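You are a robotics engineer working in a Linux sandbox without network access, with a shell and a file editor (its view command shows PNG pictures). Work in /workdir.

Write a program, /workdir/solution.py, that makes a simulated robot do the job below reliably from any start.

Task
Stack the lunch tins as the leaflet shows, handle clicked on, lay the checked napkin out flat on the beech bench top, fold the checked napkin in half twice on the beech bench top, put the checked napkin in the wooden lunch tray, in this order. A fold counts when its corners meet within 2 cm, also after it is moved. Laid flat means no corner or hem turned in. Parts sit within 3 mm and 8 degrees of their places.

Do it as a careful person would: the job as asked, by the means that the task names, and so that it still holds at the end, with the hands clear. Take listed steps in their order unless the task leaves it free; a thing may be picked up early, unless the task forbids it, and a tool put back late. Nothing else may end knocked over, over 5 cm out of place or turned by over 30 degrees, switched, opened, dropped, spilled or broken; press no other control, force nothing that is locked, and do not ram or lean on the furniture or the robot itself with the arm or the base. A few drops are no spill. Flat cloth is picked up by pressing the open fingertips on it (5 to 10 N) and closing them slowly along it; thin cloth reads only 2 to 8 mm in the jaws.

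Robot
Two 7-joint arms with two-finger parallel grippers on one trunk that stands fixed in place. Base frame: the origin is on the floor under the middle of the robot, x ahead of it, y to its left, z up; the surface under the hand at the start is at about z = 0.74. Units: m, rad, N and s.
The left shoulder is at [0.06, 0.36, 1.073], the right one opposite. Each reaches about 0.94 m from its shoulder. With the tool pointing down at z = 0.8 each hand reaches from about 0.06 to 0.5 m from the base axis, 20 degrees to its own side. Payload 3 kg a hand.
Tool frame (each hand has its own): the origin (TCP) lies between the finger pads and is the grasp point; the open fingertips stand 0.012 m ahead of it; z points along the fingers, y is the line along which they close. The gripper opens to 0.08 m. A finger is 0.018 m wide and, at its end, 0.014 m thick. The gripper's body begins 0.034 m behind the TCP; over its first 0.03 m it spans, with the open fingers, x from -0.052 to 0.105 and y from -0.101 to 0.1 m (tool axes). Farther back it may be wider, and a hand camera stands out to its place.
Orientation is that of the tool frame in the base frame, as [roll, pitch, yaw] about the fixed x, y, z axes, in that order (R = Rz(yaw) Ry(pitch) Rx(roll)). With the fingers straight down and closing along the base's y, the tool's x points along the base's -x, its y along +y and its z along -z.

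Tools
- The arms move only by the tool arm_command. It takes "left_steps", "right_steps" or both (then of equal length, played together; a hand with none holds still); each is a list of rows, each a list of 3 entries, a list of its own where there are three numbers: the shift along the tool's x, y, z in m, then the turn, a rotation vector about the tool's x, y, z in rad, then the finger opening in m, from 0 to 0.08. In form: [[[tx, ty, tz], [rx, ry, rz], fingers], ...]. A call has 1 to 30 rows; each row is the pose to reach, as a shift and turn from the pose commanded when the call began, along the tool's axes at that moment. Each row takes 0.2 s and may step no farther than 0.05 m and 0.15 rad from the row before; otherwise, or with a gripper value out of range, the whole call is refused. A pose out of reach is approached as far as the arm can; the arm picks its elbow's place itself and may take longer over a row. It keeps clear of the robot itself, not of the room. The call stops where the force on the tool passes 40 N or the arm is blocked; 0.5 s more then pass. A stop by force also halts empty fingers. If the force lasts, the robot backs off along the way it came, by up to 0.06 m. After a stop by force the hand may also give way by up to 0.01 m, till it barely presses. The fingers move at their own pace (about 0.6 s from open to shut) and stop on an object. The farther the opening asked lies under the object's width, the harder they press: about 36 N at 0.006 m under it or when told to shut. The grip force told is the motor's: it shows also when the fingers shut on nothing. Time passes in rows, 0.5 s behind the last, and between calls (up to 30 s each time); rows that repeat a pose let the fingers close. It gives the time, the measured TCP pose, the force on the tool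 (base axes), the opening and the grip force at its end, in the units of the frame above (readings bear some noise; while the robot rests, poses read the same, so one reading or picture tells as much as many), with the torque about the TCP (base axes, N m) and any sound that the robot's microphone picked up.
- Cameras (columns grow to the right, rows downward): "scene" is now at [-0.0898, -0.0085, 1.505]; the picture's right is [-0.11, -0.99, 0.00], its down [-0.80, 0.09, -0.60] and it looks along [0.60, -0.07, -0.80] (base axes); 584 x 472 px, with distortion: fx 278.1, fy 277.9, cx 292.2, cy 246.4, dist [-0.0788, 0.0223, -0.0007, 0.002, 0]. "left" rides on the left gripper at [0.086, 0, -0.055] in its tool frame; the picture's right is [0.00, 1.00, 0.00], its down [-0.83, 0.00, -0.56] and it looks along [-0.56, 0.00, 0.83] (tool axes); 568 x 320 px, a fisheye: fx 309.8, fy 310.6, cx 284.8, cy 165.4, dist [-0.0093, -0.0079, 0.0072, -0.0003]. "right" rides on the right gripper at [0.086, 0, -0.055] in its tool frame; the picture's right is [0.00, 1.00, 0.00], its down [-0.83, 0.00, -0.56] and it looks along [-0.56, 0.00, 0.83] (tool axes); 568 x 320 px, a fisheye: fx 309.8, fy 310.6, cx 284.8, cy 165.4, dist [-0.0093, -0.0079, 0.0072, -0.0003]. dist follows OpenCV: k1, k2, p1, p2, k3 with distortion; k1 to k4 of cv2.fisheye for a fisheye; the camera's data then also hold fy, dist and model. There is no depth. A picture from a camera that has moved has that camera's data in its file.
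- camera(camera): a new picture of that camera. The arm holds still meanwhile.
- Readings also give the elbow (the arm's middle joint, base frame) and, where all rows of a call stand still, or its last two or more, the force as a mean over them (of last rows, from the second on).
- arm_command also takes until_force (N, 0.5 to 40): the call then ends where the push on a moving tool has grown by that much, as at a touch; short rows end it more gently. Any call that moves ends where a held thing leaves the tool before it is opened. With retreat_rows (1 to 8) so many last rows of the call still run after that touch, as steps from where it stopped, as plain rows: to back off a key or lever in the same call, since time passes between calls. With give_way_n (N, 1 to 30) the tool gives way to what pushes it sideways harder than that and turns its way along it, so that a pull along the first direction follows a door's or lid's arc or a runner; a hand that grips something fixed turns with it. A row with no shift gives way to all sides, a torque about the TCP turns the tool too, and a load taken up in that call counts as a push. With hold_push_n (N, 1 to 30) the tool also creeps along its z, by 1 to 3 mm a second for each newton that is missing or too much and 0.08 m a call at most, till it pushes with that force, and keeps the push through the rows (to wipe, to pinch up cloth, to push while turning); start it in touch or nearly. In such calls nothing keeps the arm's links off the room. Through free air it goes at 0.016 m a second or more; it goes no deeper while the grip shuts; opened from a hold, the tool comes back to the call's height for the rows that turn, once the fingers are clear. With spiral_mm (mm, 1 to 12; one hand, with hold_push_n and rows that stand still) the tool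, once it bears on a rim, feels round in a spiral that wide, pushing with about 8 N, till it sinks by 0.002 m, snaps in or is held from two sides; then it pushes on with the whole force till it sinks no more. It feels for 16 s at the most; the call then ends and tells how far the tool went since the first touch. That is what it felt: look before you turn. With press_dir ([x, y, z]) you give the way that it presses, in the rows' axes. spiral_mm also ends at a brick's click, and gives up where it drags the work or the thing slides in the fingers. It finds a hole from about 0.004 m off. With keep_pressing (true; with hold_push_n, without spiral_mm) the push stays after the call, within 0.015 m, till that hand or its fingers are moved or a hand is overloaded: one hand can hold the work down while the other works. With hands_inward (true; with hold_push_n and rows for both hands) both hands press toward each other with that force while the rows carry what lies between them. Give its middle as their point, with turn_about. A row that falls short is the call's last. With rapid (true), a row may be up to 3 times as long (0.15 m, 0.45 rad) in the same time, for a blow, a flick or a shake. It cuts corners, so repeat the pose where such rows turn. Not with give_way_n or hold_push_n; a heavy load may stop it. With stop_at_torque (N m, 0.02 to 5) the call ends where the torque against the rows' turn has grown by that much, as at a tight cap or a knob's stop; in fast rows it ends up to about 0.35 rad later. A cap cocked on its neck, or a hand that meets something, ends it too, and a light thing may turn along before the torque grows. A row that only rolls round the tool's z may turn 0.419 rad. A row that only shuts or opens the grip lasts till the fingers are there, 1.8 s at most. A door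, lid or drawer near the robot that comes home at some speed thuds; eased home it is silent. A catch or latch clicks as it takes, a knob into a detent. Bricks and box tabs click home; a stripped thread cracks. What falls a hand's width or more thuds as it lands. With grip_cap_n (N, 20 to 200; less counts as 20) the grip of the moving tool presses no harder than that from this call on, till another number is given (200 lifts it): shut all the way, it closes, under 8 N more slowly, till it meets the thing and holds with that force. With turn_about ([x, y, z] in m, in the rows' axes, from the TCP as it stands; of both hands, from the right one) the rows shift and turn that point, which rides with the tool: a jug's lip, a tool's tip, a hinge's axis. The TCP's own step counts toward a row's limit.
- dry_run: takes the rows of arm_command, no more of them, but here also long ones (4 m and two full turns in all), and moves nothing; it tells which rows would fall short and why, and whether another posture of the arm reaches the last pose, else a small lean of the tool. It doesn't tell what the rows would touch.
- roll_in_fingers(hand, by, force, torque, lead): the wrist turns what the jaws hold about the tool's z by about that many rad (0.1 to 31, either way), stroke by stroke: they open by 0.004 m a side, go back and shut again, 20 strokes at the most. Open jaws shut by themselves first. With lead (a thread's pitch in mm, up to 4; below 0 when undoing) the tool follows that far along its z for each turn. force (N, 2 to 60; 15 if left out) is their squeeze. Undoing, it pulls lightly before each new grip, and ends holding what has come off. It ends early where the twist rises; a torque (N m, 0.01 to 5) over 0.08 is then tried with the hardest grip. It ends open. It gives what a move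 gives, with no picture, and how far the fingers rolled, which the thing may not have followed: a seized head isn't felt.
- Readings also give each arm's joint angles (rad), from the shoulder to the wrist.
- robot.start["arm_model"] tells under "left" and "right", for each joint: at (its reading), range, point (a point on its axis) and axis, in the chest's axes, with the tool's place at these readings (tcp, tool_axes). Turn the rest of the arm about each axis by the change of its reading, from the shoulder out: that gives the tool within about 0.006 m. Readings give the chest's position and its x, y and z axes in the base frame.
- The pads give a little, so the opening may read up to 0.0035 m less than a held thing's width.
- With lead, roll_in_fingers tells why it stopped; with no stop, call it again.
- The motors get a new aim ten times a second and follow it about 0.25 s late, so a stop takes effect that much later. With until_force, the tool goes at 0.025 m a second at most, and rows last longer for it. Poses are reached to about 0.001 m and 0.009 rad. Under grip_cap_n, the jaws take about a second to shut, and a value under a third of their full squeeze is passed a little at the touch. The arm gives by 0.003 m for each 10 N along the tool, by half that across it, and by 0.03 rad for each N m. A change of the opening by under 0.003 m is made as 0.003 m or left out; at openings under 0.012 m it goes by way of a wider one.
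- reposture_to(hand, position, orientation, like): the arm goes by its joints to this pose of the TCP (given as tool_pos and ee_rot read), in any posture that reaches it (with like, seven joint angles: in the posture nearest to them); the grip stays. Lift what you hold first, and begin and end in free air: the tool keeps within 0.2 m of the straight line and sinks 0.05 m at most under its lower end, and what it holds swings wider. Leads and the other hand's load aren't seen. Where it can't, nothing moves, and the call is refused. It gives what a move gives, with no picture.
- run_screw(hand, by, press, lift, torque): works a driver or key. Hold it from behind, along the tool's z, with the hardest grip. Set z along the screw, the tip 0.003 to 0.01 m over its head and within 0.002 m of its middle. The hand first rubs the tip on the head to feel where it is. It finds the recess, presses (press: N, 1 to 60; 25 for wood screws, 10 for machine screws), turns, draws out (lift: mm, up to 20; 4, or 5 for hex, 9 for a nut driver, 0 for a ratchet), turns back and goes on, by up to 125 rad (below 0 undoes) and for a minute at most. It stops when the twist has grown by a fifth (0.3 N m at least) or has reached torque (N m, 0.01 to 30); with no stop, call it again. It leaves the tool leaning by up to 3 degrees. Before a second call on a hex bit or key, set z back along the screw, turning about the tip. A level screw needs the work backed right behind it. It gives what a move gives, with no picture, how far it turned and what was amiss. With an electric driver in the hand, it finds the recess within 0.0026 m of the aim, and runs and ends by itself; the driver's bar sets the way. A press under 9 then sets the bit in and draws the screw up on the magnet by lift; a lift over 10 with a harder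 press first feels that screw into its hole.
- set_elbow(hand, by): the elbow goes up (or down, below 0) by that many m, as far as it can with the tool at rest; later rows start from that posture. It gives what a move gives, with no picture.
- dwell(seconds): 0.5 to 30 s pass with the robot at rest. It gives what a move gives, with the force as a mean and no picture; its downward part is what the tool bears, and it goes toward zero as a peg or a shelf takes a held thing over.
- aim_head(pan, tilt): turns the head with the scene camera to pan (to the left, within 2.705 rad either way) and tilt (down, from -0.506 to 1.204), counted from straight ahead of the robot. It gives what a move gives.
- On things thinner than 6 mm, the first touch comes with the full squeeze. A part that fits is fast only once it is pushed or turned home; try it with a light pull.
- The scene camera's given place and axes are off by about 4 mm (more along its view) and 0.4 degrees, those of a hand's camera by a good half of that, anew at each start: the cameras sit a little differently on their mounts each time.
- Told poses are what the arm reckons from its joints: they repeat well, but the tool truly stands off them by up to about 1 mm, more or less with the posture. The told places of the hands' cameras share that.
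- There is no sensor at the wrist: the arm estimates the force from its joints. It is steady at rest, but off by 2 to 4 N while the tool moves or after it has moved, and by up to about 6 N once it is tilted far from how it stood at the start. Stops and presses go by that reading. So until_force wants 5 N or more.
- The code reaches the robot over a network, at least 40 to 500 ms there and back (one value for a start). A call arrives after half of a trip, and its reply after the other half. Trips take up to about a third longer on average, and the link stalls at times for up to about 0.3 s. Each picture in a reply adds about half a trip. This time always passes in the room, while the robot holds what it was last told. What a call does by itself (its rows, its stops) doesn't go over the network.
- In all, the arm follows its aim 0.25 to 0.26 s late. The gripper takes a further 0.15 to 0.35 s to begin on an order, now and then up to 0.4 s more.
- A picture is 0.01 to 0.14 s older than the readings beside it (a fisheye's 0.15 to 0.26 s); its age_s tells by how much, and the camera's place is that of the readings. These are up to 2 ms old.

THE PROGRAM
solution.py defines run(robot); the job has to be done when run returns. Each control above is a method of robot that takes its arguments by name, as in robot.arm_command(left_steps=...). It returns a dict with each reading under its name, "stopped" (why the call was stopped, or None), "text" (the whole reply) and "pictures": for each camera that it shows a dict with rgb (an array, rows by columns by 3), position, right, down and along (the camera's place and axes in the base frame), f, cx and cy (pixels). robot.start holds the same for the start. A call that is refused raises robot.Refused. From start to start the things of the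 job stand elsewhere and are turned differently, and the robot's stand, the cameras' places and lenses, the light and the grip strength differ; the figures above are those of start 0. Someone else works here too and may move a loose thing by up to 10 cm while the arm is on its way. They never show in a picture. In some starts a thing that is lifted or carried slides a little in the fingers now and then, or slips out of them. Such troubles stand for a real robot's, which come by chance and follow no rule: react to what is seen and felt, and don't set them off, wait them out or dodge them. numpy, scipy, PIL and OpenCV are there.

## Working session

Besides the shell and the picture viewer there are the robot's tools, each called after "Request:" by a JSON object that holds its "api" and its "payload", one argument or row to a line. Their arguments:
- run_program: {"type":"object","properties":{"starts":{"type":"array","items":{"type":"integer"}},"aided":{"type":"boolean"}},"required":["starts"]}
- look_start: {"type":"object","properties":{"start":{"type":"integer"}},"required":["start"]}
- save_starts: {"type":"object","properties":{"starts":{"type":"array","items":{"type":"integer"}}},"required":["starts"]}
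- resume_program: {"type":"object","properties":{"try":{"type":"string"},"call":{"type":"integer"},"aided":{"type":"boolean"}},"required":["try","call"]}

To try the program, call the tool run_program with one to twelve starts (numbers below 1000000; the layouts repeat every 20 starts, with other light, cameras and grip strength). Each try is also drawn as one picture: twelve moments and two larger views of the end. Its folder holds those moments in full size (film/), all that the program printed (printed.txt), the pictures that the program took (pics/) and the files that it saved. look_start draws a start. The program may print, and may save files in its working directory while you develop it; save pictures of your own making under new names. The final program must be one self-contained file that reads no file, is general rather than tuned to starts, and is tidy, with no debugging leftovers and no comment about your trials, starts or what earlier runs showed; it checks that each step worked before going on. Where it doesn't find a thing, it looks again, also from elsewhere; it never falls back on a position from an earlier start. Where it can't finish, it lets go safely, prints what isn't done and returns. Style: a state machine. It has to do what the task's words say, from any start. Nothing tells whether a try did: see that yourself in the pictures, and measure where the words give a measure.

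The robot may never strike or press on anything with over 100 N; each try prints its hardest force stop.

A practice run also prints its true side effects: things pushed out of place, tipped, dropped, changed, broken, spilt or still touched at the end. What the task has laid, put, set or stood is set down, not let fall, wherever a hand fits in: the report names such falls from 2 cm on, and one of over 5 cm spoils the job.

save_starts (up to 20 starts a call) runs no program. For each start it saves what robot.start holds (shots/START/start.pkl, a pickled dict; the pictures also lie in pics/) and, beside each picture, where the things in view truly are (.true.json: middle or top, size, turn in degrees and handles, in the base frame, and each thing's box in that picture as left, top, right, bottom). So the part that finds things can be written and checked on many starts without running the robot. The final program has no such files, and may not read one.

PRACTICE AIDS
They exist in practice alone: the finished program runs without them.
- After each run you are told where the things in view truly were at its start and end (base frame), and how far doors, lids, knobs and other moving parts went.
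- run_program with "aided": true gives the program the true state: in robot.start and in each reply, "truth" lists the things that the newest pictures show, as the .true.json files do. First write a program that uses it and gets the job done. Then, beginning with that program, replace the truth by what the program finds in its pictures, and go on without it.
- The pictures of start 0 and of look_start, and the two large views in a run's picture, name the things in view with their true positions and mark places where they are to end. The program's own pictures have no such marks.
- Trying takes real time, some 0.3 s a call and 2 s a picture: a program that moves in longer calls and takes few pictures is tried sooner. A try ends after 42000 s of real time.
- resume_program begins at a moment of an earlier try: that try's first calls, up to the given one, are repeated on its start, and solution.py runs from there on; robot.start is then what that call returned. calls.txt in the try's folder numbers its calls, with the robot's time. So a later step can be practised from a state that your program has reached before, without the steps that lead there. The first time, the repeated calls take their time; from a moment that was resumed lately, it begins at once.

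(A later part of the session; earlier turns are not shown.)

```bash
cd /workdir; cat dev/p7_napkin.py
```

```text
# ---------------------------------------------------------------- handling the napkin

ONE_LAYER = 0.0012
TWO_LAYERS = 0.00235
CLOSE_PITCH = 0.2
CLOSE_SPAN = 0.13
HALF = NAPKIN / 2
GATHER = 0.033
PACKET_GATHER = 0.037
PACKET_ROLL = 0.0018
RIDGE_OPENING = 0.045
RIDGE_SPAN = NAPKIN - 0.056
CROSS_SPAN = 0.142
WIPE = 0.016
LAP = 0.001
BACK_PITCH = -0.2


@dataclass(frozen=True)
class Lay:
    """A way to lay down cloth that hangs from both hands; side tells which way across their line they draw it."""
    middle: np.ndarray
    angle: float
    side: int
    span: float
    length: float
    pitch: float = 0.0
    extra: float = 0.05
    drop: float = 0.004
    floor: float = BENCH_Z
    twists: tuple = (0.0, 0.0)

    @property
    def way(self):
        return across(heading(self.angle)) * self.side

    @property
    def end(self):
        return self.middle + self.way * (self.length - GATHER) / 2

    def path(self):
        """How far behind its last place and how high the held edge is on its way down."""
        return ((self.length + self.extra, self.length + 0.027), (self.length - 0.02, self.length - 0.033),
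                (0.035, 0.022 + self.drop), (0, self.drop))

    def stations(self):
        """Poses of the hands from where the cloth hangs free to where it lies with its middle in place."""
        return [{hand: pose.within_reach(hand, min(0.08 + 2.5 * up, 0.6)) for hand, pose in pair(
            self.end - self.way * back, self.angle, self.span, self.floor + FINGERTIP + up, 0.0, self.pitch, self.twists).items()}
            for back, up in self.path()]

    def footprint(self, width):
        return rectangle(self.middle - self.way * self.extra / 2, self.angle, width, self.length + GATHER + self.extra)

    def corners(self, width, way):
        """The left and right corner of the laid cloth's edge that faces a way."""
        return edge_toward(rectangle(self.middle, self.angle, width, self.length + GATHER)[::6], way)


def edge_toward(quad, way):
    """The left and right corner of a four-sided figure's edge that faces a way."""
    ends = sorted(np.argsort(quad @ way)[2:], key=lambda k: -quad[k, 1])
    return [Corner(quad[k], unit(unit(quad[k - 1] - quad[k]) + unit(quad[k - 3] - quad[k])), np.pi / 2, 0) for k in ends]


class Napkin:
    """Lays the napkin out, folds it and puts it in the tray."""

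    def __init__(self, arms, room):
        self.arms, self.room = arms, room
        board_edge = room.board.rim()[:, 1].min()
        self.site = vec(max(0.565, room.near + 0.24), min(board_edge - 0.25, room.right + 0.52))
        self.last_seen = self.site
        self.rest = Pose(vec(0.45, self.site[1] + 0.45, 1.1), -0.5)
        self.trail_start = vec(max(0.42, room.near + 0.11), self.site[1] + 0.17)
        self.trail_way = unit(self.site + (0.08, -0.33) - self.trail_start)
        self.to_fold = self.quad = None
        self.berth = self.plan_berth()

    # ------------------------------------------------------------ looking

    def glance(self, hand, at, half, cell=0.0012):
        return Cloth(Plan(self.arms.look(hand), at, half, self.room.level(at) + 0.002, cell))

    def look(self, at=None, distance=0.58):
        """The whole napkin from above; if it is cut off or missing, from other places too."""
        places = [self.last_seen if at is None else at, self.site, self.room.tray.centre, self.site + (-0.15, 0.15),
                  self.site + (0.15, 0.0)]
        cloth = None
        for attempt in range(7):
            place = places.pop(0)
            views = (viewpoint(vec(place + (0.04 * distance, 0), BENCH_Z), distance, 0.0, slant)
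                     for slant in (0.1, 0.2, 0.0, 0.3, 0.4, -0.1, 0.5))
            view, _ = best(views, lambda pose: pose.reach("right"), 0.01)
            self.arms.travel({"right": view, "left": self.rest}, self.room, leeway=0.2)
            cloth = self.glance("right", place, 0.55 * distance, distance / 400)
            if cloth.area and (not cloth.cut.any() or attempt >= 2):
                self.last_seen = cloth.middle
                return cloth
            if cloth.area:
                places.insert(0, cloth.middle + (0.02 * attempt, 0))
            distance = min(distance * 1.25, 0.62)
            if not places:
                break
        raise Trouble("the napkin is not to be seen")

    def close_look(self, hand, corner):
        """A corner as the hand that hovers over it sees it, and the cloth round it."""
        cloth = self.glance(hand, corner.tip, 0.12, 0.0008)
        near = [k for k in cloth.corners if dist(k.tip, corner.tip) < 0.03]
        return min(near, key=lambda k: dist(k.tip, corner.tip), default=corner), cloth

    # ------------------------------------------------------------ taking and laying

    def holds(self, hand, least=ONE_LAYER):
        return self.arms.pose[hand].opening == 0 and least < self.arms.width(hand) < 0.03

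    def press(self, grips, inward=None, force=8):
        """Set the open fingertips on the cloth and shut them; with inward, the inner finger stays put."""
        arms = self.arms
        arms.follow({hand: [grip.shifted(z=0.011), grip] for hand, grip in grips.items()}, ease=3)
        rows = {hand: [grip] * 5 + [grip.but(opening=0.0)] for hand, grip in grips.items()}
        if inward is not None:
            shares = 0.2, 0.4, 0.6, 0.8, 1, 1, 1, 1, 1
            rows = {hand: [grip] * 4 + [grip.but(opening=grip.opening * (1 - shut)).shifted(*inward * grip.opening * moved / 2)
                                        for shut, moved in zip(shares, (0, *shares))] for hand, grip in grips.items()}
        arms.play(rows, hold_push_n=force, grip_cap_n=25)
        if max(arms.width(hand) for hand in grips) > 0.005:
            arms.play({hand: [arms.pose[hand].but(opening=0.0)] * 3 for hand in grips}, hold_push_n=force)

    def hover(self, grips):
        """Bring the open hands just over their grips; gives these at the height where the fingertips touch."""
        grips = {hand: grip.at_height(self.room.level(grip.point[:2]) + FINGERTIP + 0.0015 + 0.009 * np.hypot(*grip.lean))
                 for hand, grip in grips.items()}
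        self.arms.travel({hand: grip.shifted(z=0.085) for hand, grip in grips.items()}, self.room)
        self.arms.follow({hand: [grip.shifted(z=0.03)] for hand, grip in grips.items()})
        return grips

    def lift_off(self, hands):
        """Lift the shut hands a little; tells whether they all hold cloth."""
        arms = self.arms
        arms.play(arms.rows({hand: [arms.pose[hand].but(opening=0.0).shifted(z=z) for z in (0.015, 0.04)] for hand in hands}, 0.13))
        return all(self.holds(hand) for hand in hands)

    def pinch(self, grips, inward=None, force=8):
        """Take cloth off the bench and lift it a little; across an edge, one hand shuts after the other."""
        grips = self.hover(grips)
        if inward is None or len(grips) == 1:
            self.press(grips, inward, force)
        else:
            self.press({"right": grips["right"]}, inward, force)
            slack = unit(grips["left"].point - grips["right"].point)[:2] * 0.004
            self.arms.play({"right": [self.arms.pose["right"].but(opening=0.0).shifted(*slack, 0.007)]})
            self.press({"left": grips["left"]}, inward, force)
        return self.lift_off(list(grips))

    def hem_grip(self, hand, spot, inward, yaw, gather=GATHER, thickness=0.0012):
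        """A grip across an edge: one finger just outside it on the bench, the other on the cloth."""
        opening = gather + 0.011
        roll = -thickness / (opening + 0.009) * across(inward)
        return Pose(vec(spot + inward * (gather - opening / 2), self.room.level(spot) + FINGERTIP),
                    nearest_angle(yaw, -SIDE[hand] * 1.2, 2 * np.pi), opening, roll)

    def tip_grip(self, hand, corner, side, upper=False):
        """A grip across one hem of a corner and the way it closes; for the upper layer alone, a leaned one beside it."""
        hem = corner.hem(side)
        inward = -side * across(hem)
        grip = self.hem_grip(hand, corner.tip + hem * 0.016, inward, bearing(hem))
        if upper:
            return Pose(grip.point + vec(hem * 0.006 + inward * 0.023, 0), grip.yaw, 0.036).pitched(CLOSE_PITCH), None
        return grip, inward

    def take_one_layer(self, hand, grip, inward):
        if self.pinch({hand: grip}, inward) and (inward is None or not self.holds(hand, TWO_LAYERS)):
            return True
        self.put_back([hand])
        return False

    def edge_grips(self, left, right, cloths=None):
        """Grips of both hands across the edge between two corners, the way they close, and the side the edge faces."""
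        edge, length = unit(right.tip - left.tip), dist(right.tip, left.tip)
        side = np.sign(across(edge) @ (left.inward + right.inward))
        inward = across(edge) * side
        span, pitch, *fold = (length - 0.032, 0.0) if length > 0.25 else (CLOSE_SPAN, CLOSE_PITCH, PACKET_GATHER, PACKET_ROLL)
        grips = {}
        for hand, pose in pair((left.tip + right.tip) / 2, bearing(-edge), span, 0).items():
            spot = cloths[hand].edge_at(pose.point[:2], inward) if cloths else None
            grips[hand] = self.hem_grip(hand, pose.point[:2] if spot is None else spot, inward, pose.yaw, *fold).pitched(pitch)
        return grips, inward, side

    def take_edge(self, left, right, least=ONE_LAYER):
        """Both hands take an edge after a close look at its ends; gives the side it faces, or 0 if they missed."""
        grips = self.edge_grips(left, right)[0]
        apart = 0.05 * (dist(left.tip, right.tip) < 0.25)
        self.arms.travel({hand: grip.shifted(*-apart * heading(grip.yaw), 0.12) for hand, grip in grips.items()}, self.room)
        corners, cloths = zip(self.close_look("left", left), self.close_look("right", right))
        grips, inward, side = self.edge_grips(*corners, dict(zip(HANDS, cloths)))
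        if self.pinch(grips, inward) and all(self.holds(hand, least) for hand in HANDS):
            return side
        self.put_back(HANDS)
        return 0

    def corner_grip(self, hand, corner, depth, opening):
        spot = corner.tip + corner.inward * depth
        return Pose(vec(spot, self.room.level(spot) + FINGERTIP), easy_yaw(hand, bearing(corner.inward)), opening)

    def release(self, hands, outward=(0.0, 0.0)):
        """Open the hands, with the inner fingers staying put, and lift them."""
        arms = self.arms
        start = {hand: arms.pose[hand] for hand in hands}
        arms.play({hand: [pose.but(opening=0.034).shifted(*np.multiply(outward, by)) for by in (0, 0.008, 0.015)]
                   for hand, pose in start.items()})
        arms.follow({hand: [arms.pose[hand].shifted(z=z) for z in (0.03, 0.09)] for hand in hands}, leeway=0.2)

    def put_back(self, hands):
        """Set down what was only just lifted."""
        self.arms.follow({hand: [self.arms.pose[hand].shifted(z=-0.025)] for hand in hands}, ease=2)
        self.release(hands)

    def let_go(self):
        """After trouble: lower what is still held onto the free bench and open the hands."""
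        arms = self.arms
        arms.pose = {hand: arms.measured(hand) for hand in HANDS}
        holding = [hand for hand in HANDS if self.holds(hand)]
        for hand in HANDS:
            if hand not in holding:
                pose = arms.pose[hand].but(opening=0.04)
                aside = Pose(vec(0.45, self.site[1] + 0.45 * SIDE[hand], 1.1), -0.5 * SIDE[hand])
                arms.go(hand, pose, pose.at_height(max(pose.point[2], 1.0)), aside, leeway=1)
        if holding:
            shift = self.site - np.mean([arms.pose[hand].point[:2] for hand in holding], 0)
            high = {hand: arms.pose[hand].at_height(max(arms.pose[hand].point[2], 1.0)) for hand in holding}
            low = {hand: pose.shifted(*shift) for hand, pose in high.items()}
            arms.follow({hand: [high[hand], low[hand], low[hand].at_height(0.8)] for hand in holding}, leeway=1)
            self.release(holding)
        self.last_seen = self.site

    def ease(self, lay):
        stations = lay.stations()
        between = {hand: stations[2][hand].toward(stations[1][hand], 0.15) for hand in HANDS}
        return min(self.room.ease(poses) for poses in stations + [between]) + 0.005

    def plan_lay(self, wishes, width, leeway=0.3, step=0.02, then=lambda lay: 1):
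        """The lay nearest to a wished one that suits both arms and what follows, with the cloth on the free bench."""
        def margin(lay):
            gap = self.room.floor_gap(lay.footprint(width))
            for test in (then, self.ease):
                gap = gap - 0.02 if gap < -0.02 else min(gap, test(lay))
            return gap

        changes = product(np.arange(-4, 5) * step, np.arange(-4, 5) * step, np.arange(-2, 3) * leeway / 2)
        changes = sorted(changes, key=lambda c: np.hypot(c[0], c[1]) + 0.15 * abs(c[2]))
        lay, ease = best((replace(wish, middle=wish.middle + (x, y), angle=wish.angle + twist)
                          for x, y, twist in changes for wish in wishes), margin)
        log('  plan', lay.middle, np.degrees(lay.angle), lay.side, ease)
        return lay

    def hoist(self, lay):
        """Lift the cloth in both hands till it hangs, and bring it to where the lay begins."""
        arms = self.arms
        first = lay.stations()[0]
        left, right = (arms.pose[hand].point for hand in HANDS)
        middle, span = (left + right) / 2, dist(left, right)
        angle = nearest_angle(bearing(left - right), np.pi / 2, 2 * np.pi)
        twists = vec(arms.pose["left"].yaw + np.pi, arms.pose["right"].yaw) - angle
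        goal = (first["left"].point + first["right"].point) / 2
        top = max(goal[2], middle[2])
        route = [{hand: arms.pose[hand].at_height(middle[2] + min(0.14, top - middle[2])) for hand in HANDS}]
        for share in (0.25, 0.5, 0.75):
            z = min(top, route[0]["left"].point[2] + 0.5 * share)
            poses = pair(middle[:2] + (goal - middle)[:2] * share, angle + (lay.angle - angle) * share,
                         span + (lay.span - span) * share, z, 0.0, lay.pitch, twists + (lay.twists - twists) * share)
            route.append({hand: pose.within_reach(hand, 0.4) for hand, pose in poses.items()})
        self.draw(route + [first])

    def draw(self, stations, **options):
        self.arms.follow({hand: [poses[hand] for poses in stations] for hand in HANDS}, leeway=0.03, **options)
        if not all(self.holds(hand) for hand in HANDS):
            raise Trouble("the napkin slipped")

    def lay(self, lay, hands=HANDS):
        """Let the cloth hang, draw it down onto its place, and open the hands."""
        self.hoist(lay)
        self.draw(lay.stations()[1:], ease=3)
        self.release(hands, lay.way)
        self.last_seen = lay.middle

    def spread(self, side, span, twist=0.0):
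        """Lay the napkin out from the two neighbouring corners in the hands."""
< truncated lines 292-333 >
...ms.travel({"left": self.rest}, self.room, leeway=0.2)
        self.trail(twist, (0.42, 0.05))
        self.release(["right"])
        cloth = self.look(self.trail_start + self.trail_way * 0.25, 0.5)
        end = (cloth.outline @ self.trail_way).min()
        return sorted((k for k in cloth.corners if k.tip @ self.trail_way < end + 0.04), key=lambda k: -k.grade)

    def take_far_end(self, least):
        """The left hand takes the trailing corner if that is far enough from the right one; gives its twist, or None."""
        way, held = self.trail_way, self.arms.pose["right"]
        near = self.trail_start + way * 0.14
        view = viewpoint(vec(near, BENCH_Z), 0.34, bearing(way), 0.45).within_reach("left")
        for attempt in range(3):
            self.arms.travel({"left": view}, self.room, leeway=0.1)
            cloth = self.glance("left", near, 0.24)
            if not len(cloth.outline):
                break
            tip = cloth.outline[np.argmin(cloth.outline @ way)]
            ends = [k for k in cloth.corners if (k.tip - tip) @ way < 0.025 and k.inward @ way > 0.5]
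            end = max(ends, key=lambda k: k.grade, default=Corner(tip, way, np.pi / 2, 0))
            scoop = self.corner_grip("left", end, 0.03 + 0.003 * attempt, 0.065)
            grips = [(*self.tip_grip("left", end, side), side * np.pi / 4)
                     for side in cloth.sides(end) if end.grade > 0.5 and not attempt] + [(scoop, None, 0.0)]
            (grip, inward, twist), ease = best(grips, lambda entry: self.room.ease({"left": entry[0], "right": held}), 0)
            log('  span', dist(scoop.point, held.point), end.grade, twist)
            if dist(scoop.point, held.point) < least or ease < -0.01:
                break
            if self.pinch({"left": grip}, inward):
                return twist
            self.release(["left"])
        return None

    def take_diagonal(self, cloth):
        """Get opposite corners into the hands; gives the twists of both."""
        corners = sorted(cloth.corners, key=lambda k: 1.5 * k.tip[1] - k.grade)
        for least in (0.355, 0.355, 0.345, 0.3):
            twist = self.take_first_corner(corners)
            self.draw_out(twist)
            left_twist = self.take_far_end(least)
            if left_twist is not None:
                return left_twist, twist
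            corners = self.leave_on_trail(twist)
        raise Trouble("no opposite corners were caught")

    def take_apex(self, lay):
        """The left hand takes the upper point of the triangle; gives the side to which its hem faces."""
        near = lay.middle - lay.way * 0.1
        held = self.arms.pose["right"]
        view = viewpoint(vec(near, BENCH_Z), 0.3, bearing(held.point[:2] - near), 0.55).within_reach("left")
        for upper in (False, True, False, True):
            self.arms.travel({"left": view}, self.room, leeway=0.1)
            corners = self.glance("left", near, 0.2).corners
            if not corners:
                break
            apex = max(corners, key=lambda k: 0.05 * k.grade - k.tip @ lay.way)
            side = max((-1, 1), key=lambda s: apex.hem(s) @ (held.point[:2] - apex.tip))
            grip, inward = self.tip_grip("left", apex, side, upper)
            grip, ease = best([grip, grip.pitched(0.1 if upper else CLOSE_PITCH)],
                              lambda g: self.room.ease({"left": g, "right": held}))
            if ease < -0.01:
                break
            if self.take_one_layer("left", grip, inward):
                return -side
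        raise Trouble("no second corner was caught")

    def open_up(self, cloth):
        """From a heap by way of a triangle to two neighbouring corners."""
        twists = self.take_diagonal(cloth)
        span = min(self.span() + 0.01, 0.435)
        wish = Lay(self.site + (0.006, 0), np.radians(80), -1, span, 0.235, CLOSE_PITCH, drop=0.031, twists=twists)
        lay = self.plan_lay([wish], span - 0.05, 0.1)
        self.lay(lay, ["left"])
        side = self.take_apex(lay)
        self.spread(side, 0.31, twists[1] - side * np.pi / 4 if twists[1] else 0.0)

    def lay_again(self, cloth):
        """Lay the napkin anew from its neatest hem; tells whether one was within reach."""
        def margin(ends):
            grips = self.edge_grips(*ends)[0]
            left, right = (grips[hand].point[:2] for hand in HANDS)
            return min(self.room.ease(grips), left[1] - right[1] + 0.1, self.room.floor_gap(np.array([left, right])) - 0.02)

        for hem in cloth.hems():
            ends, ease = best((hem, hem[::-1]), margin, 1)
            if ease > -0.008:
                side = self.take_edge(*ends)
                if side:
                    self.spread(side, 0.316)
                return True
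        return False

    def flatten(self):
        relays = 0
        for _ in range(9):
            cloth = self.look()
            match, lack = cloth.flatness()
            log('flat?', cloth.area / NAPKIN ** 2, match, lack, len(cloth.hems()))
            if match > 0.5 and lack < 0.014 + 0.0015 * relays and cloth.area > 0.95 * NAPKIN ** 2:
                return cloth
            if cloth.area > 0.62 * NAPKIN ** 2 and relays < 4 and self.lay_again(cloth):
                relays += 1
            else:
                relays = 0
                self.open_up(cloth)
        raise Trouble("the napkin does not lie flat")

    # ------------------------------------------------------------ folding

    def on_border(self, cloth, grips):
        """The grips moved, after a close look, onto the nearest border between the checks, and what the hands see."""
        along = unit(grips["left"].point - grips["right"].point)[:2]
        way = across(along)
        self.arms.travel({hand: grip.shifted(*SIDE[hand] * along * 0.01, 0.1) for hand, grip in grips.items()}, self.room)
        spots = {hand: grip.point[:2] - SIDE[hand] * along * 0.025 for hand, grip in grips.items()}
        border = nearest_angle(0, np.angle(sum(np.exp(1j * cloth.phase(spot, way)) for spot in spots.values())))
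        close = {hand: self.glance(hand, grips[hand].point[:2], 0.09, 0.0008) for hand in HANDS}
        beyond = {hand: nearest_angle(close[hand].phase(spots[hand], way) - border, 0, 2 * np.pi) for hand in HANDS}
        log('  border', [(round(nearest_angle(cloth.phase(spots[h], way) - border, 0, 2 * np.pi) / np.pi * CHECK * 1000), round(beyond[h] / np.pi * CHECK * 1000)) for h in HANDS])
        return {hand: grips[hand].shifted(*-way * CHECK * beyond[hand] / np.pi) for hand in HANDS}, close

    def fold_once(self, cloth):
        """Pinch a ridge along the middle, lift it so that the halves hang together, and lay them down."""
        def ridge(quad):
            depths = np.array([0.03, NAPKIN - 0.03]) / NAPKIN
            a, b = (cloth.halfway(*(quad[:2] + (quad[:1:-1] - quad[:2]) * depth)) for depth in depths)
            a, b = (crossing((a, unit(b - a)), fit_line(hem)) for hem in (quad[:2], quad[2:]))
            return pair((a + b) / 2, nearest_angle(bearing(b - a), np.pi / 2), dist(a, b) - 0.05, BENCH_Z + FINGERTIP, RIDGE_OPENING)

        def next_grips(lay):
            return self.room.ease(self.crosswise(lay.middle - lay.way * HALF / 2, lay.way))

        ridges = sorted((ridge(np.roll(cloth.quad(), k, 0)) for k in (0, 1)), key=lambda grips: -np.sin(grips["right"].yaw))
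        wishes = [Lay(self.site, np.radians(angle), side, RIDGE_SPAN, 0.155, extra=0.07) for angle in (150, 30) for side in (1, -1)]
        lay = self.plan_lay(wishes, NAPKIN, 0.2, then=next_grips)
        if not self.pinch(self.on_border(cloth, best(ridges, self.room.ease, 0)[0])[0], force=10):
            self.put_back(HANDS)
            raise Trouble("the napkin's middle was not caught")
        self.lay(lay)
        self.to_fold = lay.way
        return self.folded(NAPKIN, HALF)

    def folded(self, length, width):
        """The folded napkin from above; it has to be neat and of that size."""
        cloth = self.look(distance=0.22 + 0.75 * length)
        quad = cloth.quad()
        if quad is not None:
            if dist(quad[0], quad[1]) < dist(quad[1], quad[2]):
                quad = np.roll(quad, 1, 0)
            excess = np.linalg.norm(quad - np.roll(quad, -1, 0), axis=1) - (length, width, length, width)
            log('folded', np.int32(excess * 1000), cloth.area / (length * width))
            if abs(excess).max() < 0.022 and abs(cloth.area / (length * width) - 1) < 0.09:
                self.quad = quad
                return cloth
        raise Trouble("the fold is not neat")

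    @staticmethod
    def crosswise(hem, to_spine):
        """Grips across the once folded napkin, from a point of its open edge."""
        angle = nearest_angle(bearing(to_spine), np.pi / 2)
        return pair(hem + to_spine * (0.015 + CROSS_SPAN / 2), angle, CROSS_SPAN, BENCH_Z + FINGERTIP, RIDGE_OPENING, CLOSE_PITCH)

    def plan_packet(self):
        """Where to lay the twice folded napkin, so that it can be taken by its last fold with the tray alongside."""
        later = replace(self.room, tray=self.berth)

        def beside_tray(lay):
            grips = self.edge_grips(*lay.corners(HALF, lay.way))[0]
            return min(self.berth.gap(rectangle(lay.middle, lay.angle, HALF, HALF)).min() - 0.005, later.ease(grips))

        wish = Lay(self.site + (-0.02, 0.08), np.pi / 2, -1, CROSS_SPAN, 0.153, CLOSE_PITCH, 0.1)
        return self.plan_lay([wish], HALF, 0.5, 0.025, beside_tray)

    def span(self):
        return dist(*(self.arms.pose[hand].point for hand in HANDS))

    def lay_packet(self, lay):
        """Lay down the twice folded napkin that hangs by its last fold."""
        self.lay(lay)
        self.to_fold = lay.way
        self.part_hands()
        self.folded(HALF, HALF)

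    def take_lower_layer(self, hand, hem, yaw):
        """Wipe the upper layer back with the fingertips' inner edges, rock onto their outer ones, and shut them there."""
        def stance(depth, pitch, up=0.0):
            pose = Pose(np.zeros(3), yaw, RIDGE_OPENING).pitched(pitch)
            return pose.but(point=vec(hem + heading(yaw) * depth, BENCH_Z + 0.0015 + 0.009 * abs(pitch) + up) - FINGERTIP * pose.axes[:, 2])

        def play(poses):
            sunk = arms.pose[hand].point - poses[0].point
            arms.play({hand: [pose.shifted(*sunk) for pose in poses[1:]]}, hold_push_n=8, grip_cap_n=25)
            return arms.measured(hand).point[2]

        arms = self.arms
        first = stance(LAP, BACK_PITCH)
        arms.go(hand, first.shifted(z=0.03), first.shifted(z=0.011), first, ease=3)
        wipe = [stance(LAP + WIPE * share, BACK_PITCH) for share in (0, 0, 0, 0, 0, 0, 0.25, 0.5, 0.75, 1, 1)]
        before = play(wipe)
        self.spy(hand)
        rock = [stance(LAP + WIPE, pitch) for pitch in np.linspace(BACK_PITCH, CLOSE_PITCH, 5)]
        after = play(rock + rock[-1:] * 3)
        self.spy(hand)
        play([rock[-1], rock[-1].but(opening=0.0)])
        log('  walk z %.2f %.2f d %.2f jaws %.1f' % (before * 1000 - 740, after * 1000 - 740, (after - before) * 1000, arms.width(hand) * 1000))
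        return self.holds(hand)

    def spy(self, hand):
        self.arms.look(hand)

    def take_strip(self, cloth):
        """Pinch a ridge across the once folded napkin, first at its open edge; tells whether both layers are held."""
        spine, hem = sorted((self.quad[:2], self.quad[:1:-1]), key=lambda edge: -edge.mean(0) @ self.to_fold)
        to_spine = across(unit(spine[1] - spine[0]))
        to_spine *= np.sign(to_spine @ self.to_fold)
        middle = crossing((cloth.halfway(*(0.8 * spine + 0.2 * hem)), to_spine), fit_line(hem))
        grips, close = self.on_border(cloth, self.crosswise(middle, to_spine))
        first, second = sorted(HANDS, key=lambda hand: grips[hand].point[:2] @ to_spine)
        middle = grips[first].point[:2] - to_spine * 0.015
        edges = [close[first].edge_at(middle + across(to_spine) * aside, to_spine) for aside in (-0.03, 0, 0.03)]
        depths = [(edge - middle) @ to_spine for edge in edges if edge is not None] or [0.0]
        log('  hem', first, np.round(np.array(depths) * 1000))
        arms = self.arms
        grip = grips[second].shifted(*to_spine * np.mean(depths))
        arms.go(second, arms.pose[second].shifted(*to_spine * 0.05))
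        if not self.take_lower_layer(first, middle + to_spine * np.mean(depths), grips[first].yaw):
            self.release([first])
            self.part_hands()
            return False
        arms.play({first: [arms.pose[first].shifted(z=0.007)]})
        self.press(self.hover({second: grip}), force=10)
        if self.lift_off(HANDS):
            return True
        self.put_back(HANDS)
        raise Trouble("the napkin's middle was not caught")

    def fold_twice(self, cloth):
        """The same as the first fold, across the middle of the strip."""
        lay = self.plan_packet()
        for _ in range(3):
            if self.take_strip(cloth):
                return self.lay_packet(lay)
            cloth = self.folded(NAPKIN, HALF)
        raise Trouble("the napkin's lower layer was not caught")

    def part_hands(self):
        apart = unit(self.arms.pose["left"].point - self.arms.pose["right"].point)[:2] * 0.04
        raised = {hand: self.arms.pose[hand].shifted(z=0.1) for hand in HANDS}
        self.arms.follow({hand: [pose, pose.shifted(*SIDE[hand] * apart, 0.02)] for hand, pose in raised.items()}, leeway=0.2)

    # ------------------------------------------------------------ into the tray

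    @staticmethod
    def tray_lay(tray):
        """A lay that draws the napkin's lower end in over the rim."""
        return Lay(tray.centre, tray.yaw + np.pi / 2, -1, CLOSE_SPAN, 0.14, CLOSE_PITCH, 0.09, floor=TRAY_FLOOR + 0.002)

    def plan_berth(self):
        """The place farthest to the right where both hands reach into the tray."""
        def margin(tray):
            gap = self.room.floor_gap(tray.rim(), tray=False) + 0.012
            return gap - 0.02 if gap < 0 else min(gap, self.ease(self.tray_lay(tray)))

        places = product(np.arange(-0.4, -0.2, 0.015), np.arange(0.44, 0.57, 0.015), (0.0, 0.2))
        berth, ease = best((Square(vec(x, y), yaw, TRAY_HALF) for y, x, yaw in places), margin, 0.01)
        log('  berth', berth.centre, berth.yaw, ease)
        return berth

    def put_in_tray(self):
        self.last_seen = self.quad.mean(0)
        for _ in range(3):
            self.folded(HALF, HALF)
            if self.take_edge(*edge_toward(self.quad, self.to_fold), TWO_LAYERS):
                return self.lay_packet(self.tray_lay(self.room.tray))
            self.part_hands()
        raise Trouble("the folded napkin was not caught")

    def check_in_tray(self):
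        self.last_seen = self.room.tray.centre
        self.folded(HALF, HALF)
        if self.room.tray.gap(self.quad).max() > 0:
            raise Trouble("the napkin is not inside the tray")
```

```bash
cd /workdir; sed -n 290,335p dev/p7_napkin.py; cat dev/x_45.py dev/x_v.py dev/x_room.py dev/dbg.py
```

```text
    def spread(self, side, span, twist=0.0):
        """Lay the napkin out from the two neighbouring corners in the hands."""
        angle = np.pi / 2 + np.clip(-0.1 - self.site[1], 0, 0.2)
        self.lay(self.plan_lay([Lay(self.site, angle, side, span, NAPKIN - GATHER, extra=0.06, drop=0.014, twists=(0, twist))], NAPKIN))

    # ------------------------------------------------------------ laying it flat

    def suits(self, hand, grip):
        return self.room.ease({hand: grip}) > -0.01 and grip.point[0] > self.room.near + 0.03

    def take_first_corner(self, corners):
        """The right hand takes one of these corners, or else any part; gives how its yaw differs from the corner's middle line."""
        corners = [k for k in corners if self.suits("right", self.corner_grip("right", k, 0.02, 0.05))]
        for corner, upper in product(corners[:2], (False, True)):
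            self.arms.travel({"right": self.corner_grip("right", corner, 0.0, OPEN).shifted(z=0.15)}, self.room)
            corner, close = self.close_look("right", corner)
            grips = [(*self.tip_grip("right", corner, side, upper), side * np.pi / 4)
                     for side in close.sides(corner) if corner.grade > 0.3]
            grips.append((self.corner_grip("right", corner, 0.03, 0.055).pitched(CLOSE_PITCH * upper), None, 0.0))
            grip, inward, twist = next((entry for entry in grips if self.suits("right", entry[0])), (None,) * 3)
            if grip and self.take_one_layer("right", grip, inward):
                return twist
        for yaw in (0.0, 0.8, 1.6):
            grip = Pose(vec(self.look().middle, BENCH_Z + FINGERTIP), yaw, 0.05).pitched(CLOSE_PITCH)
            if self.suits("right", grip) and self.take_one_layer("right", grip, None):
                return 0.0
        raise Trouble("the napkin was not caught")

    def trail(self, twist, *steps):
        """The right hand carries the hanging napkin through places along and above the trail."""
        path = [Pose(vec(self.trail_start + self.trail_way * along, BENCH_Z + up), bearing(-self.trail_way) + twist, 0.0)
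                for along, up in steps]
        self.arms.go("right", *(pose.within_reach("right") for pose in path), leeway=0.05)
        if not self.holds("right"):
            raise Trouble("the napkin slipped")

    def draw_out(self, twist):
        """Let the napkin hang from the right hand and draw it along the bench, so that its far corner comes last."""
        self.arms.go("right", self.arms.pose["right"].shifted(z=0.12), leeway=0.05)
        self.trail(twist, (0.08, 0.45), (0.0, 0.51), (0.07, 0.41), (0.25, 0.35), (0.46, 0.17), (0.53, 0.13))

    def leave_on_trail(self, twist):
        """Set the drawn-out napkin down; gives the corners at its trailing end."""
        self.arms.travel({"left": self.rest}, self.room, leeway=0.2)
        self.trail(twist, (0.42, 0.05))
        self.release(["right"])
class TNapkin(Napkin):
    def zip(self,cloth):
        arms=self.arms
        spine, hem = sorted((self.quad[:2], self.quad[:1:-1]), key=lambda edge: -edge.mean(0) @ self.to_fold)
        to_spine = across(unit(spine[1] - spine[0])); to_spine *= np.sign(to_spine @ self.to_fold)
        middle = crossing((cloth.halfway(*(0.8 * spine + 0.2 * hem)), to_spine), fit_line(hem))
        grips, close = self.on_border(cloth, self.crosswise(middle, to_spine))
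        H,S = sorted(HANDS, key=lambda hand: grips[hand].point[:2] @ to_spine)
        edge=crossing((grips[S].point[:2],to_spine),fit_line(spine))
        e=close[S].edge_at(edge,-to_spine); log('spine',edge,e)
        g=Pose(vec(edge-to_spine*INSET,0.75),grips[S].yaw,G).pitched(SP)
        arms.go(H,arms.pose[H].shifted(*-to_spine*0.03))
        self.press(self.hover({S:g}),force=10)
        arms.go(S,arms.pose[S].shifted(z=0.011)); arms.look(H)
        for d,p in DRAW:
            arms.go(S,arms.pose[S].shifted(*to_spine*d).pitched(p),speed=0.06); arms.look(H)
        h=grips[H].but(point=vec(arms.measured(S).point[:2]-to_spine*SPAN,0.8),opening=HG)
        h=h.shifted(z=BENCH_Z+CLEAR-h.lowest)
        arms.go(H,h.shifted(z=0.04),h.shifted(z=0.012),h,ease=3); arms.look(H)
        arms.play({H:[h.but(opening=0.0)]},grip_cap_n=25); log('jaws',[arms.width(k)*1000 for k in HANDS]); arms.look(H)
        self.lift_off(HANDS); arms.look(H)
def run(robot):
    r=Spy(robot); r.cloth=1; arms=Arms(r); room=ROOM
    k=TNapkin(arms,room); tray=Tray(arms,room); room.tray=tray.parking
    k.to_fold=across(heading(np.radians(150))); k.last_seen=vec(.565,-.12)
    cloth=k.folded(NAPKIN,HALF); lay=k.plan_packet()
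    k.zip(cloth)
    with suppress(Trouble): k.lay_packet(lay)
G=0.07;INSET=0.016;SP=0.2;DRAW=[(0.015,0.1)];SPAN=0.128;HG=0.045;CLEAR=0.004
ROOM=Room(0.2080,-0.6400,Square(vec(0.4080,0.3640),0.044,0.160),Square(vec(0.3760,-0.3560),-0.087,0.125),np.array([[0.584, -0.5, 0.018, 0.771], [0.584, -0.428, 0.018, 0.771], [0.608, -0.476, 0.018, 0.775], [0.632, -0.524, 0.018, 0.775], [0.632, -0.452, 0.018, 0.775], [0.656, -0.5, 0.018, 0.775], [0.656, -0.428, 0.018, 0.775], [0.68, -0.452, 0.018, 0.775], [0.704, -0.452, 0.018, 0.775], [0.728, -0.452, 0.018, 0.775], [0.656, 0.508, 0.018, 0.771], [0.68, 0.388, 0.018, 0.782], [0.68, 0.46, 0.018, 0.799], [0.704, 0.22, 0.018, 0.766], [0.704, 0.292, 0.018, 0.782], [0.704, 0.364, 0.018, 0.805], [0.704, 0.436, 0.018, 0.827], [0.704, 0.508, 0.018, 0.838], [0.728, 0.148, 0.018, 0.777], [0.728, 0.22, 0.018, 0.799], [0.728, 0.292, 0.018, 0.816], [0.728, 0.364, 0.018, 0.838], [0.728, 0.436, 0.018, 0.861], [0.728, 0.508, 0.018, 0.872], [0.752, 0.124, 0.018, 0.805], [0.752, 0.196, 0.018, 0.827], [0.752, 0.268, 0.018, 0.844], [0.752, 0.388, 0.018, 0.883], [0.752, 0.46, 0.018, 0.9], [0.752, 0.532, 0.018, 0.855], [0.776, 0.148, 0.018, 0.844], [0.776, 0.22, 0.018, 0.866], [0.776, 0.292, 0.018, 0.883], [0.776, 0.412, 0.018, 0.922], [0.776, 0.484, 0.018, 0.939], [0.8, 0.1, 0.018, 0.861], [0.8, 0.172, 0.018, 0.889], [0.8, 0.244, 0.018, 0.906], [0.8, 0.316, 0.018, 0.928], [0.8, 0.388, 0.018, 0.95], [0.8, 0.46, 0.018, 0.967], [0.8, 0.532, 0.018, 0.922], [0.824, 0.172, 0.018, 0.922], [0.824, 0.244, 0.018, 0.939], [0.824, 0.316, 0.018, 0.962], [0.824, 0.388, 0.018, 0.984], [0.824, 0.46, 0.018, 1.001], [0.824, 0.532, 0.018, 0.956], [0.848, 0.172, 0.018, 0.956], [0.848, 0.244, 0.018, 0.973], [0.848, 0.316, 0.018, 0.995], [0.848, 0.388, 0.018, 1.01], [0.848, 0.46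, 0.018, 1.01], [0.872, 0.148, 0.018, 0.978], [0.872, 0.22, 0.018, 1.001], [0.872, 0.292, 0.018, 1.01], [0.872, 0.364, 0.018, 0.978], [0.896, 0.148, 0.018, 1.01], [0.896, 0.22, 0.018, 1.01], [0.336, 0.334, 0.008, 0.914], [0.342, 0.222, 0.008, 0.914], [0.339, 0.278, 0.048, 0.917]]))


# ---- development only
import os, pickle
START=int(os.getcwd().split('start')[-1].split('_')[0]) if 'start' in os.getcwd().split('/')[-1] else 0
def log(*a):
    with open('log.txt','a') as f: print(*[np.round(x,4).tolist() if isinstance(x,(np.ndarray,float)) else x for x in a],file=f)
LIMIT=[1e9]
class Quit(Exception): pass
class Spy:
    def __init__(s,robot):
        s.r=robot; s.start=robot.start; s.Refused=robot.Refused; s.last=robot.start; s.n=0; s.truth={t['name']:t for t in robot.start.get('truth',[])}; s.calls=0; s.cloth=0
    def __getattr__(s,name):
        def call(**k):
            if s.last.get('t',0)>LIMIT[0]: print('time limit'); raise Quit()
            r=getattr(s.r,name)(**k); s.calls+=1
            if 'hold_push_n' in k and s.cloth: log('   [%d t=%.0f] press'%(s.calls,r['t']),[(h[0],round(r[h+'_gripper_width']*1000,1),round(r[h+'_tool_pos'][2]*1000-740,1),round(r[h+'_wrist_force'][2])) for h in HANDS if h+'_steps' in k])
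            if 't' in r: s.last=r
            if r.get('stopped'): log('   [%d t=%.1f] %s'%(s.calls,s.last['t'],r['stopped'][:90]))
            if name=='camera':
                import inspect
                fn=[f.function for f in inspect.stack()[1:6] if not f.function.startswith(('look','<','view','glance'))][0]
                for t in r.get('truth',[]): s.truth[t['name']]=t
                d=dict(r); d['readings']={a:b for a,b in s.last.items() if a not in('pictures','truth')}
                pickle.dump(d,open('%03d_%s.pkl'%(s.calls,fn),'wb'))
                t=next((t for t in r.get('truth',[]) if 'napkin' in t['name']),None)
                if t and s.cloth:
                    c=np.array(t['own_corners']); 
                    line='%s open %.2f top %.3f'%(fn,t['lies_open'],t['top_z'])+' '+str(np.int32(c*1000-[0,0,741]).tolist()).replace(' ','')
                    d=sorted(dist(a,b) for a,b in combinations(c,2))
                    if t['lies_open']<0.56: line+=' S%d'%(d[-1]*1000) if d[-1]<0.12 else ' P%d,%d'%(d[0]*1000,d[1]*1000)
                    if line!=getattr(s,'line',0): log('   [%d t=%.1f] '%(s.calls,s.last['t'])+line)
                    s.line=line
            return r
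        return call
```

```bash
cd /workdir; cat dev/p1_core.py dev/p2_arms.py
```

```text
"""Stack the lunch tins, then flatten the napkin, fold it twice and put it in the tray."""
from contextlib import suppress
from dataclasses import dataclass, replace
from itertools import combinations, product

import cv2
import numpy as np
from scipy import ndimage, optimize
from scipy.spatial.transform import Rotation

HANDS = ("left", "right")
SIDE = {"left": 1.0, "right": -1.0}
SHOULDER = {hand: np.array([0.06, 0.36 * SIDE[hand], 1.073]) for hand in HANDS}
BENCH_Z = 0.74
FINGERTIP = 0.0125
OPEN = 0.08
CAMERA_AT = np.array([0.086, 0.0, -0.055])
CAMERA_ALONG = np.array([-0.56, 0.0, 0.83]) / np.hypot(0.56, 0.83)
UP = np.array([0.0, 0.0, 1.0])


class Trouble(Exception):
    """A step did not work."""


# ---------------------------------------------------------------- geometry

def vec(*parts):
    return np.hstack(parts).astype(float)


def unit(v):
    return np.asarray(v, float) / (np.linalg.norm(v) + 1e-12)


def dist(a, b):
    return float(np.linalg.norm(np.subtract(a, b)))


def heading(angle):
    return np.array([np.cos(angle), np.sin(angle)])


def bearing(v):
    return float(np.arctan2(v[1], v[0]))


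def across(v):
    return np.array([-v[1], v[0]])


def nearest_angle(angle, wish, period=np.pi):
    """The angle plus whole periods that lies nearest to the wished one."""
    return wish + (angle - wish + period / 2) % period - period / 2


def turn(rotvec):
    return cv2.Rodrigues(np.asarray(rotvec, float))[0]


def fit_line(points):
    """A point on the best straight line through the points, and its direction."""
    middle = points.mean(0)
    return middle, np.linalg.svd(points - middle, full_matrices=False)[2][0]


def crossing(first, second):
    normals = np.array([across(first[1]), across(second[1])])
    return np.linalg.lstsq(normals, [normals[0] @ first[0], normals[1] @ second[0]], rcond=None)[0]


def best(options, margin, enough=0.02):
    """The first option that has enough margin, else the one with most, and its margin."""
    rated = []
    for option in options:
        rated.append((option, margin(option)))
        if rated[-1][1] >= enough:
            break
    if not rated:
        raise Trouble("there is no way to do it")
    return max(rated, key=lambda entry: entry[1])


@dataclass(frozen=True)
class Pose:
    """A tool pose: fingers down with the camera facing yaw, then leaned by a level rotation vector."""
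    point: np.ndarray
    yaw: float
    opening: float = OPEN
    lean: tuple = (0.0, 0.0)

    @property
    def axes(self):
        return turn(vec(self.lean, 0)) @ turn(UP * self.yaw) @ np.diag([-1.0, 1.0, -1.0])

    @property
    def flange(self):
        return self.point - 0.21 * self.axes[:, 2]

    @property
    def lowest(self):
        """The height of the fingertips' lowest corner."""
        return self.point[2] - abs(self.axes[2]) @ (0.009, self.opening / 2 + 0.014, FINGERTIP)

    def but(self, **changes):
        return replace(self, **changes)

    def shifted(self, x=0.0, y=0.0, z=0.0):
        return self.but(point=self.point + (x, y, z))

    def at_height(self, z):
        return self.but(point=vec(self.point[:2], z))

    def pitched(self, angle):
        """Leaned about the line of the jaws; above 0 the fingertips swing the way the camera faces."""
        return self.but(lean=self.lean - angle * across(heading(self.yaw)))

    def toward(self, goal, share):
        return Pose(self.point + (goal.point - self.point) * share, self.yaw + (goal.yaw - self.yaw) * share,
                    goal.opening, self.lean + np.subtract(goal.lean, self.lean) * share)

    def reach(self, hand):
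        """How far the arm, with its elbow up, stays from being too folded or too stretched."""
        fingers, flange = self.axes[:, 2], self.flange - SHOULDER[hand]
        along = flange @ fingers
        span = np.hypot(along, np.linalg.norm(flange - along * fingers) - 0.088)
        return min(span - 0.275, 0.71 - span)

    def within_reach(self, hand, most=0.7):
        """Leaned toward or away from the shoulder no more than the arm needs."""
        hinge = across(unit((self.point - SHOULDER[hand])[:2]))
        angles = sorted(np.arange(-most, most + 0.01, 0.05), key=abs)
        leaned = (self.but(lean=self.lean + hinge * angle) for angle in [0.0] + angles)
        return best(leaned, lambda pose: pose.reach(hand), 0.01)[0]


def pair(middle, angle, span, z, opening=0.0, pitch=0.0, twists=(0.0, 0.0)):
    """Poses of both hands on a line that runs from right to left at an angle, cameras outward but for the twists."""
    poses = {}
    for hand, yaw, twist in zip(HANDS, (angle - np.pi, angle), twists):
        pose = Pose(vec(middle + SIDE[hand] * heading(angle) * span / 2, z), yaw, opening).pitched(pitch)
        poses[hand] = pose.but(yaw=yaw + twist)
    return poses


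def arm_gap(poses):
    """How far, seen from above, each wrist stays from the other forearm."""
    gaps = []
    for hand, other in (HANDS, HANDS[::-1]):
        arm, wrist = ((poses[h].flange - SHOULDER[other])[:2] for h in (other, hand))
        gaps.append(dist(wrist, unit(arm) * np.clip(wrist @ unit(arm), 0, np.linalg.norm(arm) - 0.088)))
    return min(gaps) - 0.165


def viewpoint(target, distance, yaw, slant=0.0, opening=OPEN):
    """The pose from which the hand's camera looks at a point, slanted forward from straight down."""
    pose = Pose(np.zeros(3), yaw, opening).pitched(slant - np.arctan2(-CAMERA_ALONG[0], CAMERA_ALONG[2]))
    return pose.but(point=target - pose.axes @ (CAMERA_AT + CAMERA_ALONG * distance))


def easy_yaw(hand, yaw):
    """Of two opposite ways to hold the hand, the one that suits its wrist."""
    return nearest_angle(yaw, -SIDE[hand] * 0.8)


# ---------------------------------------------------------------- pictures

class View:
    """One picture with its camera model."""

    def __init__(self, picture):
        self.rgb = np.asarray(picture["rgb"])
        self.place = np.array(picture["position"], float)
        u, _, vt = np.linalg.svd(np.array([picture[k] for k in ("right", "down", "along")], float))
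        self.axes = u @ vt
        self.focal = np.array([picture["f"], picture.get("fy", picture["f"])])
        self.centre = np.array([picture["cx"], picture["cy"]])
        self.lens = np.array(picture["dist"], float)
        self.fisheye = picture["model"] == "fisheye"
        self.clear = np.ones(self.rgb.shape[:2], np.float32)

    def hide(self, points):
        """Leave out the part of the picture that a solid with these outer points covers."""
        cv2.fillConvexPoly(self.clear, cv2.convexHull(np.int32(self.project(points))), 0)

    def hide_fingers(self, point, axes, opening):
        for side in (-1, 1):
            outline = [[x, side * (opening / 2 + y), z] for x in (-0.013, 0.013)
                       for y, z in ((-0.002, 0.014), (0.017, 0.014), (0.05, -0.03), (0.0, -0.03))]
            self.hide(point + np.array(outline) @ axes.T)

    def project(self, points):
        """Pixels of points in the base frame."""
        q = (np.asarray(points, float) - self.place) @ self.axes.T
        k = self.lens
        if self.fisheye:
            r = np.hypot(q[..., 0], q[..., 1]) + 1e-12
            t = np.arctan2(r, q[..., 2])
            xy = q[..., :2] * (t * np.polyval([*k[::-1], 1], t * t) / r)[..., None]
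        else:
            x, y = np.moveaxis(np.clip(q[..., :2] / np.maximum(q[..., 2:], 1e-3), -2, 2), -1, 0)
            r2 = x * x + y * y
            g = np.polyval([k[4], k[1], k[0], 1], r2)
            xy = np.stack([x * g + 2 * k[2] * x * y + k[3] * (r2 + 2 * x * x),
                           y * g + k[2] * (r2 + 2 * y * y) + 2 * k[3] * x * y], -1)
        return xy * self.focal + self.centre

    def sample(self, points, image=None):
        """The picture's values at a two-dimensional array of points."""
        uv = self.project(points).astype(np.float32)
        return cv2.remap(self.rgb if image is None else image, uv[..., 0], uv[..., 1], cv2.INTER_LINEAR)


class Plan:
    """A picture redrawn as a map of one level plane; rows run along x, columns along y."""

    def __init__(self, view, middle, half, z, cell):
        steps = np.arange(-round(half / cell), round(half / cell) + 1) * cell
        self.origin, self.cell, self.z = np.asarray(middle[:2]) + steps[0], cell, z
        self.xy = np.stack(np.meshgrid(middle[0] + steps, middle[1] + steps, indexing="ij"), -1)
        points = np.dstack([self.xy, np.full(self.xy.shape[:2], z)])
        self.rgb = view.sample(points).astype(np.float32)
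        self.seen = view.sample(points, view.clear) > 0.99

    def place(self, index):
        return self.origin + np.asarray(index, float) * self.cell

    def at(self, image, xy):
        """Values of a map-sized image at places."""
        index = np.moveaxis((np.asarray(xy) - self.origin) / self.cell, -1, 0)
        return ndimage.map_coordinates(image.astype(np.float32), index, order=1)

    def grown(self, mask, by):
        """The mask grown by a distance, or shrunk where that is below 0."""
        if by < 0:
            return ~self.grown(~mask, -by)
        return cv2.distanceTransform((~mask).astype(np.uint8), cv2.DIST_L2, 5) * self.cell <= by

    def closed(self, mask, by):
        return self.grown(self.grown(mask, by), -by)

    def opened(self, mask, by):
        return self.grown(self.grown(mask, -by), by)


def chroma(rgb):
    """How much redder than green and how much greener than blue the colours are, as logarithms."""
    r, g, b = np.moveaxis(np.log(rgb + 6.0), -1, 0)
    return r - g, g - b


def largest_patch(mask, weight=None):
    labels, count = ndimage.label(mask)
    if not count:
        return mask
    sizes = ndimage.sum(mask if weight is None else weight, labels, range(1, count + 1))
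    return labels == 1 + int(np.argmax(sizes))


# ---------------------------------------------------------------- the arms

GIVE = 0.0005


class Arms:
    """Moves the hands through poses and keeps track of what they were last told."""

    def __init__(self, robot):
        self.robot = robot
        self.reading = robot.start
        self.heard = ""
        self.pressed = set()
        self.pose = {h: Pose(np.zeros(3), -SIDE[h] * 1.2, min(max(self.width(h), 0.0), OPEN)) for h in HANDS}
        self.pose = {h: self.measured(h) for h in HANDS}

    def width(self, hand):
        return self.reading[hand + "_gripper_width"]

    def force(self, hand):
        return np.array(self.reading[hand + "_wrist_force"])

    def measured(self, hand):
        axes = Rotation.from_euler("xyz", self.reading[hand + "_ee_rot"]).as_matrix()
        lean = unit(np.cross(-UP, axes[:, 2])) * np.arccos(np.clip(-axes[2, 2], -1, 1))
        yaw = nearest_angle(bearing(-(turn(-lean) @ axes)[:, 0]), self.pose[hand].yaw, 2 * np.pi)
        return Pose(np.array(self.reading[hand + "_tool_pos"], float), yaw, self.pose[hand].opening, lean[:2])

    def play(self, rows, **options):
        """Send poses of 0.2 s each; returns why the robot stopped early, or None."""
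        for first in range(0, len(next(iter(rows.values()))), 30):
            steps = {}
            for hand, poses in rows.items():
                origin, back = self.pose[hand].point, self.pose[hand].axes.T
                steps[hand + "_steps"] = [
                    [(back @ (p.point - origin)).tolist(), Rotation.from_matrix(back @ p.axes).as_rotvec().tolist(),
                     float(p.opening)] for p in poses[first:first + 30]]
            self.reading = self.robot.arm_command(**steps, **options)
            self.heard += self.reading["text"].partition("heard:")[2]
            stopped = self.reading["stopped"]
            for hand, poses in rows.items():
                self.keep_track(hand, poses[first:first + 30][-1], stopped, "hold_push_n" in options)
            if stopped:
                return stopped
        return None

    def keep_track(self, hand, goal, stopped, pressing):
        """A press leaves the commanded pose deeper than the hand; it is estimated, and measured once the hand is free."""
        risen = goal.point[2] - self.pose[hand].point[2]
        self.pose[hand] = goal
        measured, fingers = self.measured(hand), goal.axes[:, 2]
        if stopped:
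            self.pose[hand] = measured
        elif pressing:
            depth = (measured.point - goal.point - GIVE * self.force(hand)) @ fingers
            self.pose[hand] = goal.shifted(*depth * fingers)
        elif hand in self.pressed and risen > 0.02:
            self.pose[hand] = goal.but(point=measured.point)
            self.pressed.remove(hand)
        if pressing:
            self.pressed.add(hand)

    def rows(self, routes, speed):
        """Cut routes with equal numbers of waypoints into rows that the hands play together."""
        rows = {hand: [] for hand in routes}
        last = {hand: self.pose[hand] for hand in routes}
        for goals in zip(*routes.values()):
            goals = dict(zip(routes, goals))
            need = max(max(dist(last[h].point, g.point) / (0.2 * speed),
                           (abs(g.yaw - last[h].yaw) + dist(g.lean, last[h].lean)) / 0.14) for h, g in goals.items())
            count = max(int(np.ceil(need - 1e-6)), 1)
            for hand, goal in goals.items():
                rows[hand] += [last[hand].toward(goal, (k + 1) / count) for k in range(count)]
            last = goals
        return rows

    def follow(self, routes, speed=0.24, ease=0, leeway=0.02, **options):
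        """Move hands along waypoints, the last stretch in at least ease rows; any stop on the way is trouble."""
        routes = {hand: list(route) for hand, route in routes.items()}
        for hand, route in routes.items():
            before = ([self.pose[hand]] + route)[-2]
            route[-1:-1] = [before.toward(route[-1], k / ease) for k in range(1, ease)]
        stopped = self.play(self.rows(routes, speed), **options)
        if stopped:
            raise Trouble(stopped)
        for hand in routes:
            short = dist(self.measured(hand).point, self.pose[hand].point)
            if short > 0.02:
                self.pose[hand] = self.measured(hand)
            if short > leeway:
                raise Trouble(f"the {hand} hand fell short")

    def go(self, hand, *route, **options):
        self.follow({hand: route}, **options)

    def look(self, camera):
        view = View(self.robot.camera(camera=camera)["pictures"][camera])
        if camera in HANDS:
            pose = self.measured(camera)
            view.hide_fingers(pose.point, pose.axes, self.width(camera))
        return view

    def travel(self, goals, room, **options):
        """Up, across and down to poses, high enough to pass over whatever stands in the way."""
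        if all(dist(self.pose[hand].point, goal.point) < 0.1 for hand, goal in goals.items()):
            return self.follow({hand: [goal] for hand, goal in goals.items()}, **options)
        for height in (0.85, 0.98, 1.1):
            routes = {}
            for hand, goal in goals.items():
                ends = self.pose[hand], goal
                routes[hand] = [p.at_height(max(p.point[2], height)).within_reach(hand) for p in ends] + [goal]
            if all(room.clearance(a.toward(b, share)) > 0.025
                   for a, b, _ in routes.values() for share in np.linspace(0.1, 0.9, 9)):
                break
        self.follow(routes, **options)
```

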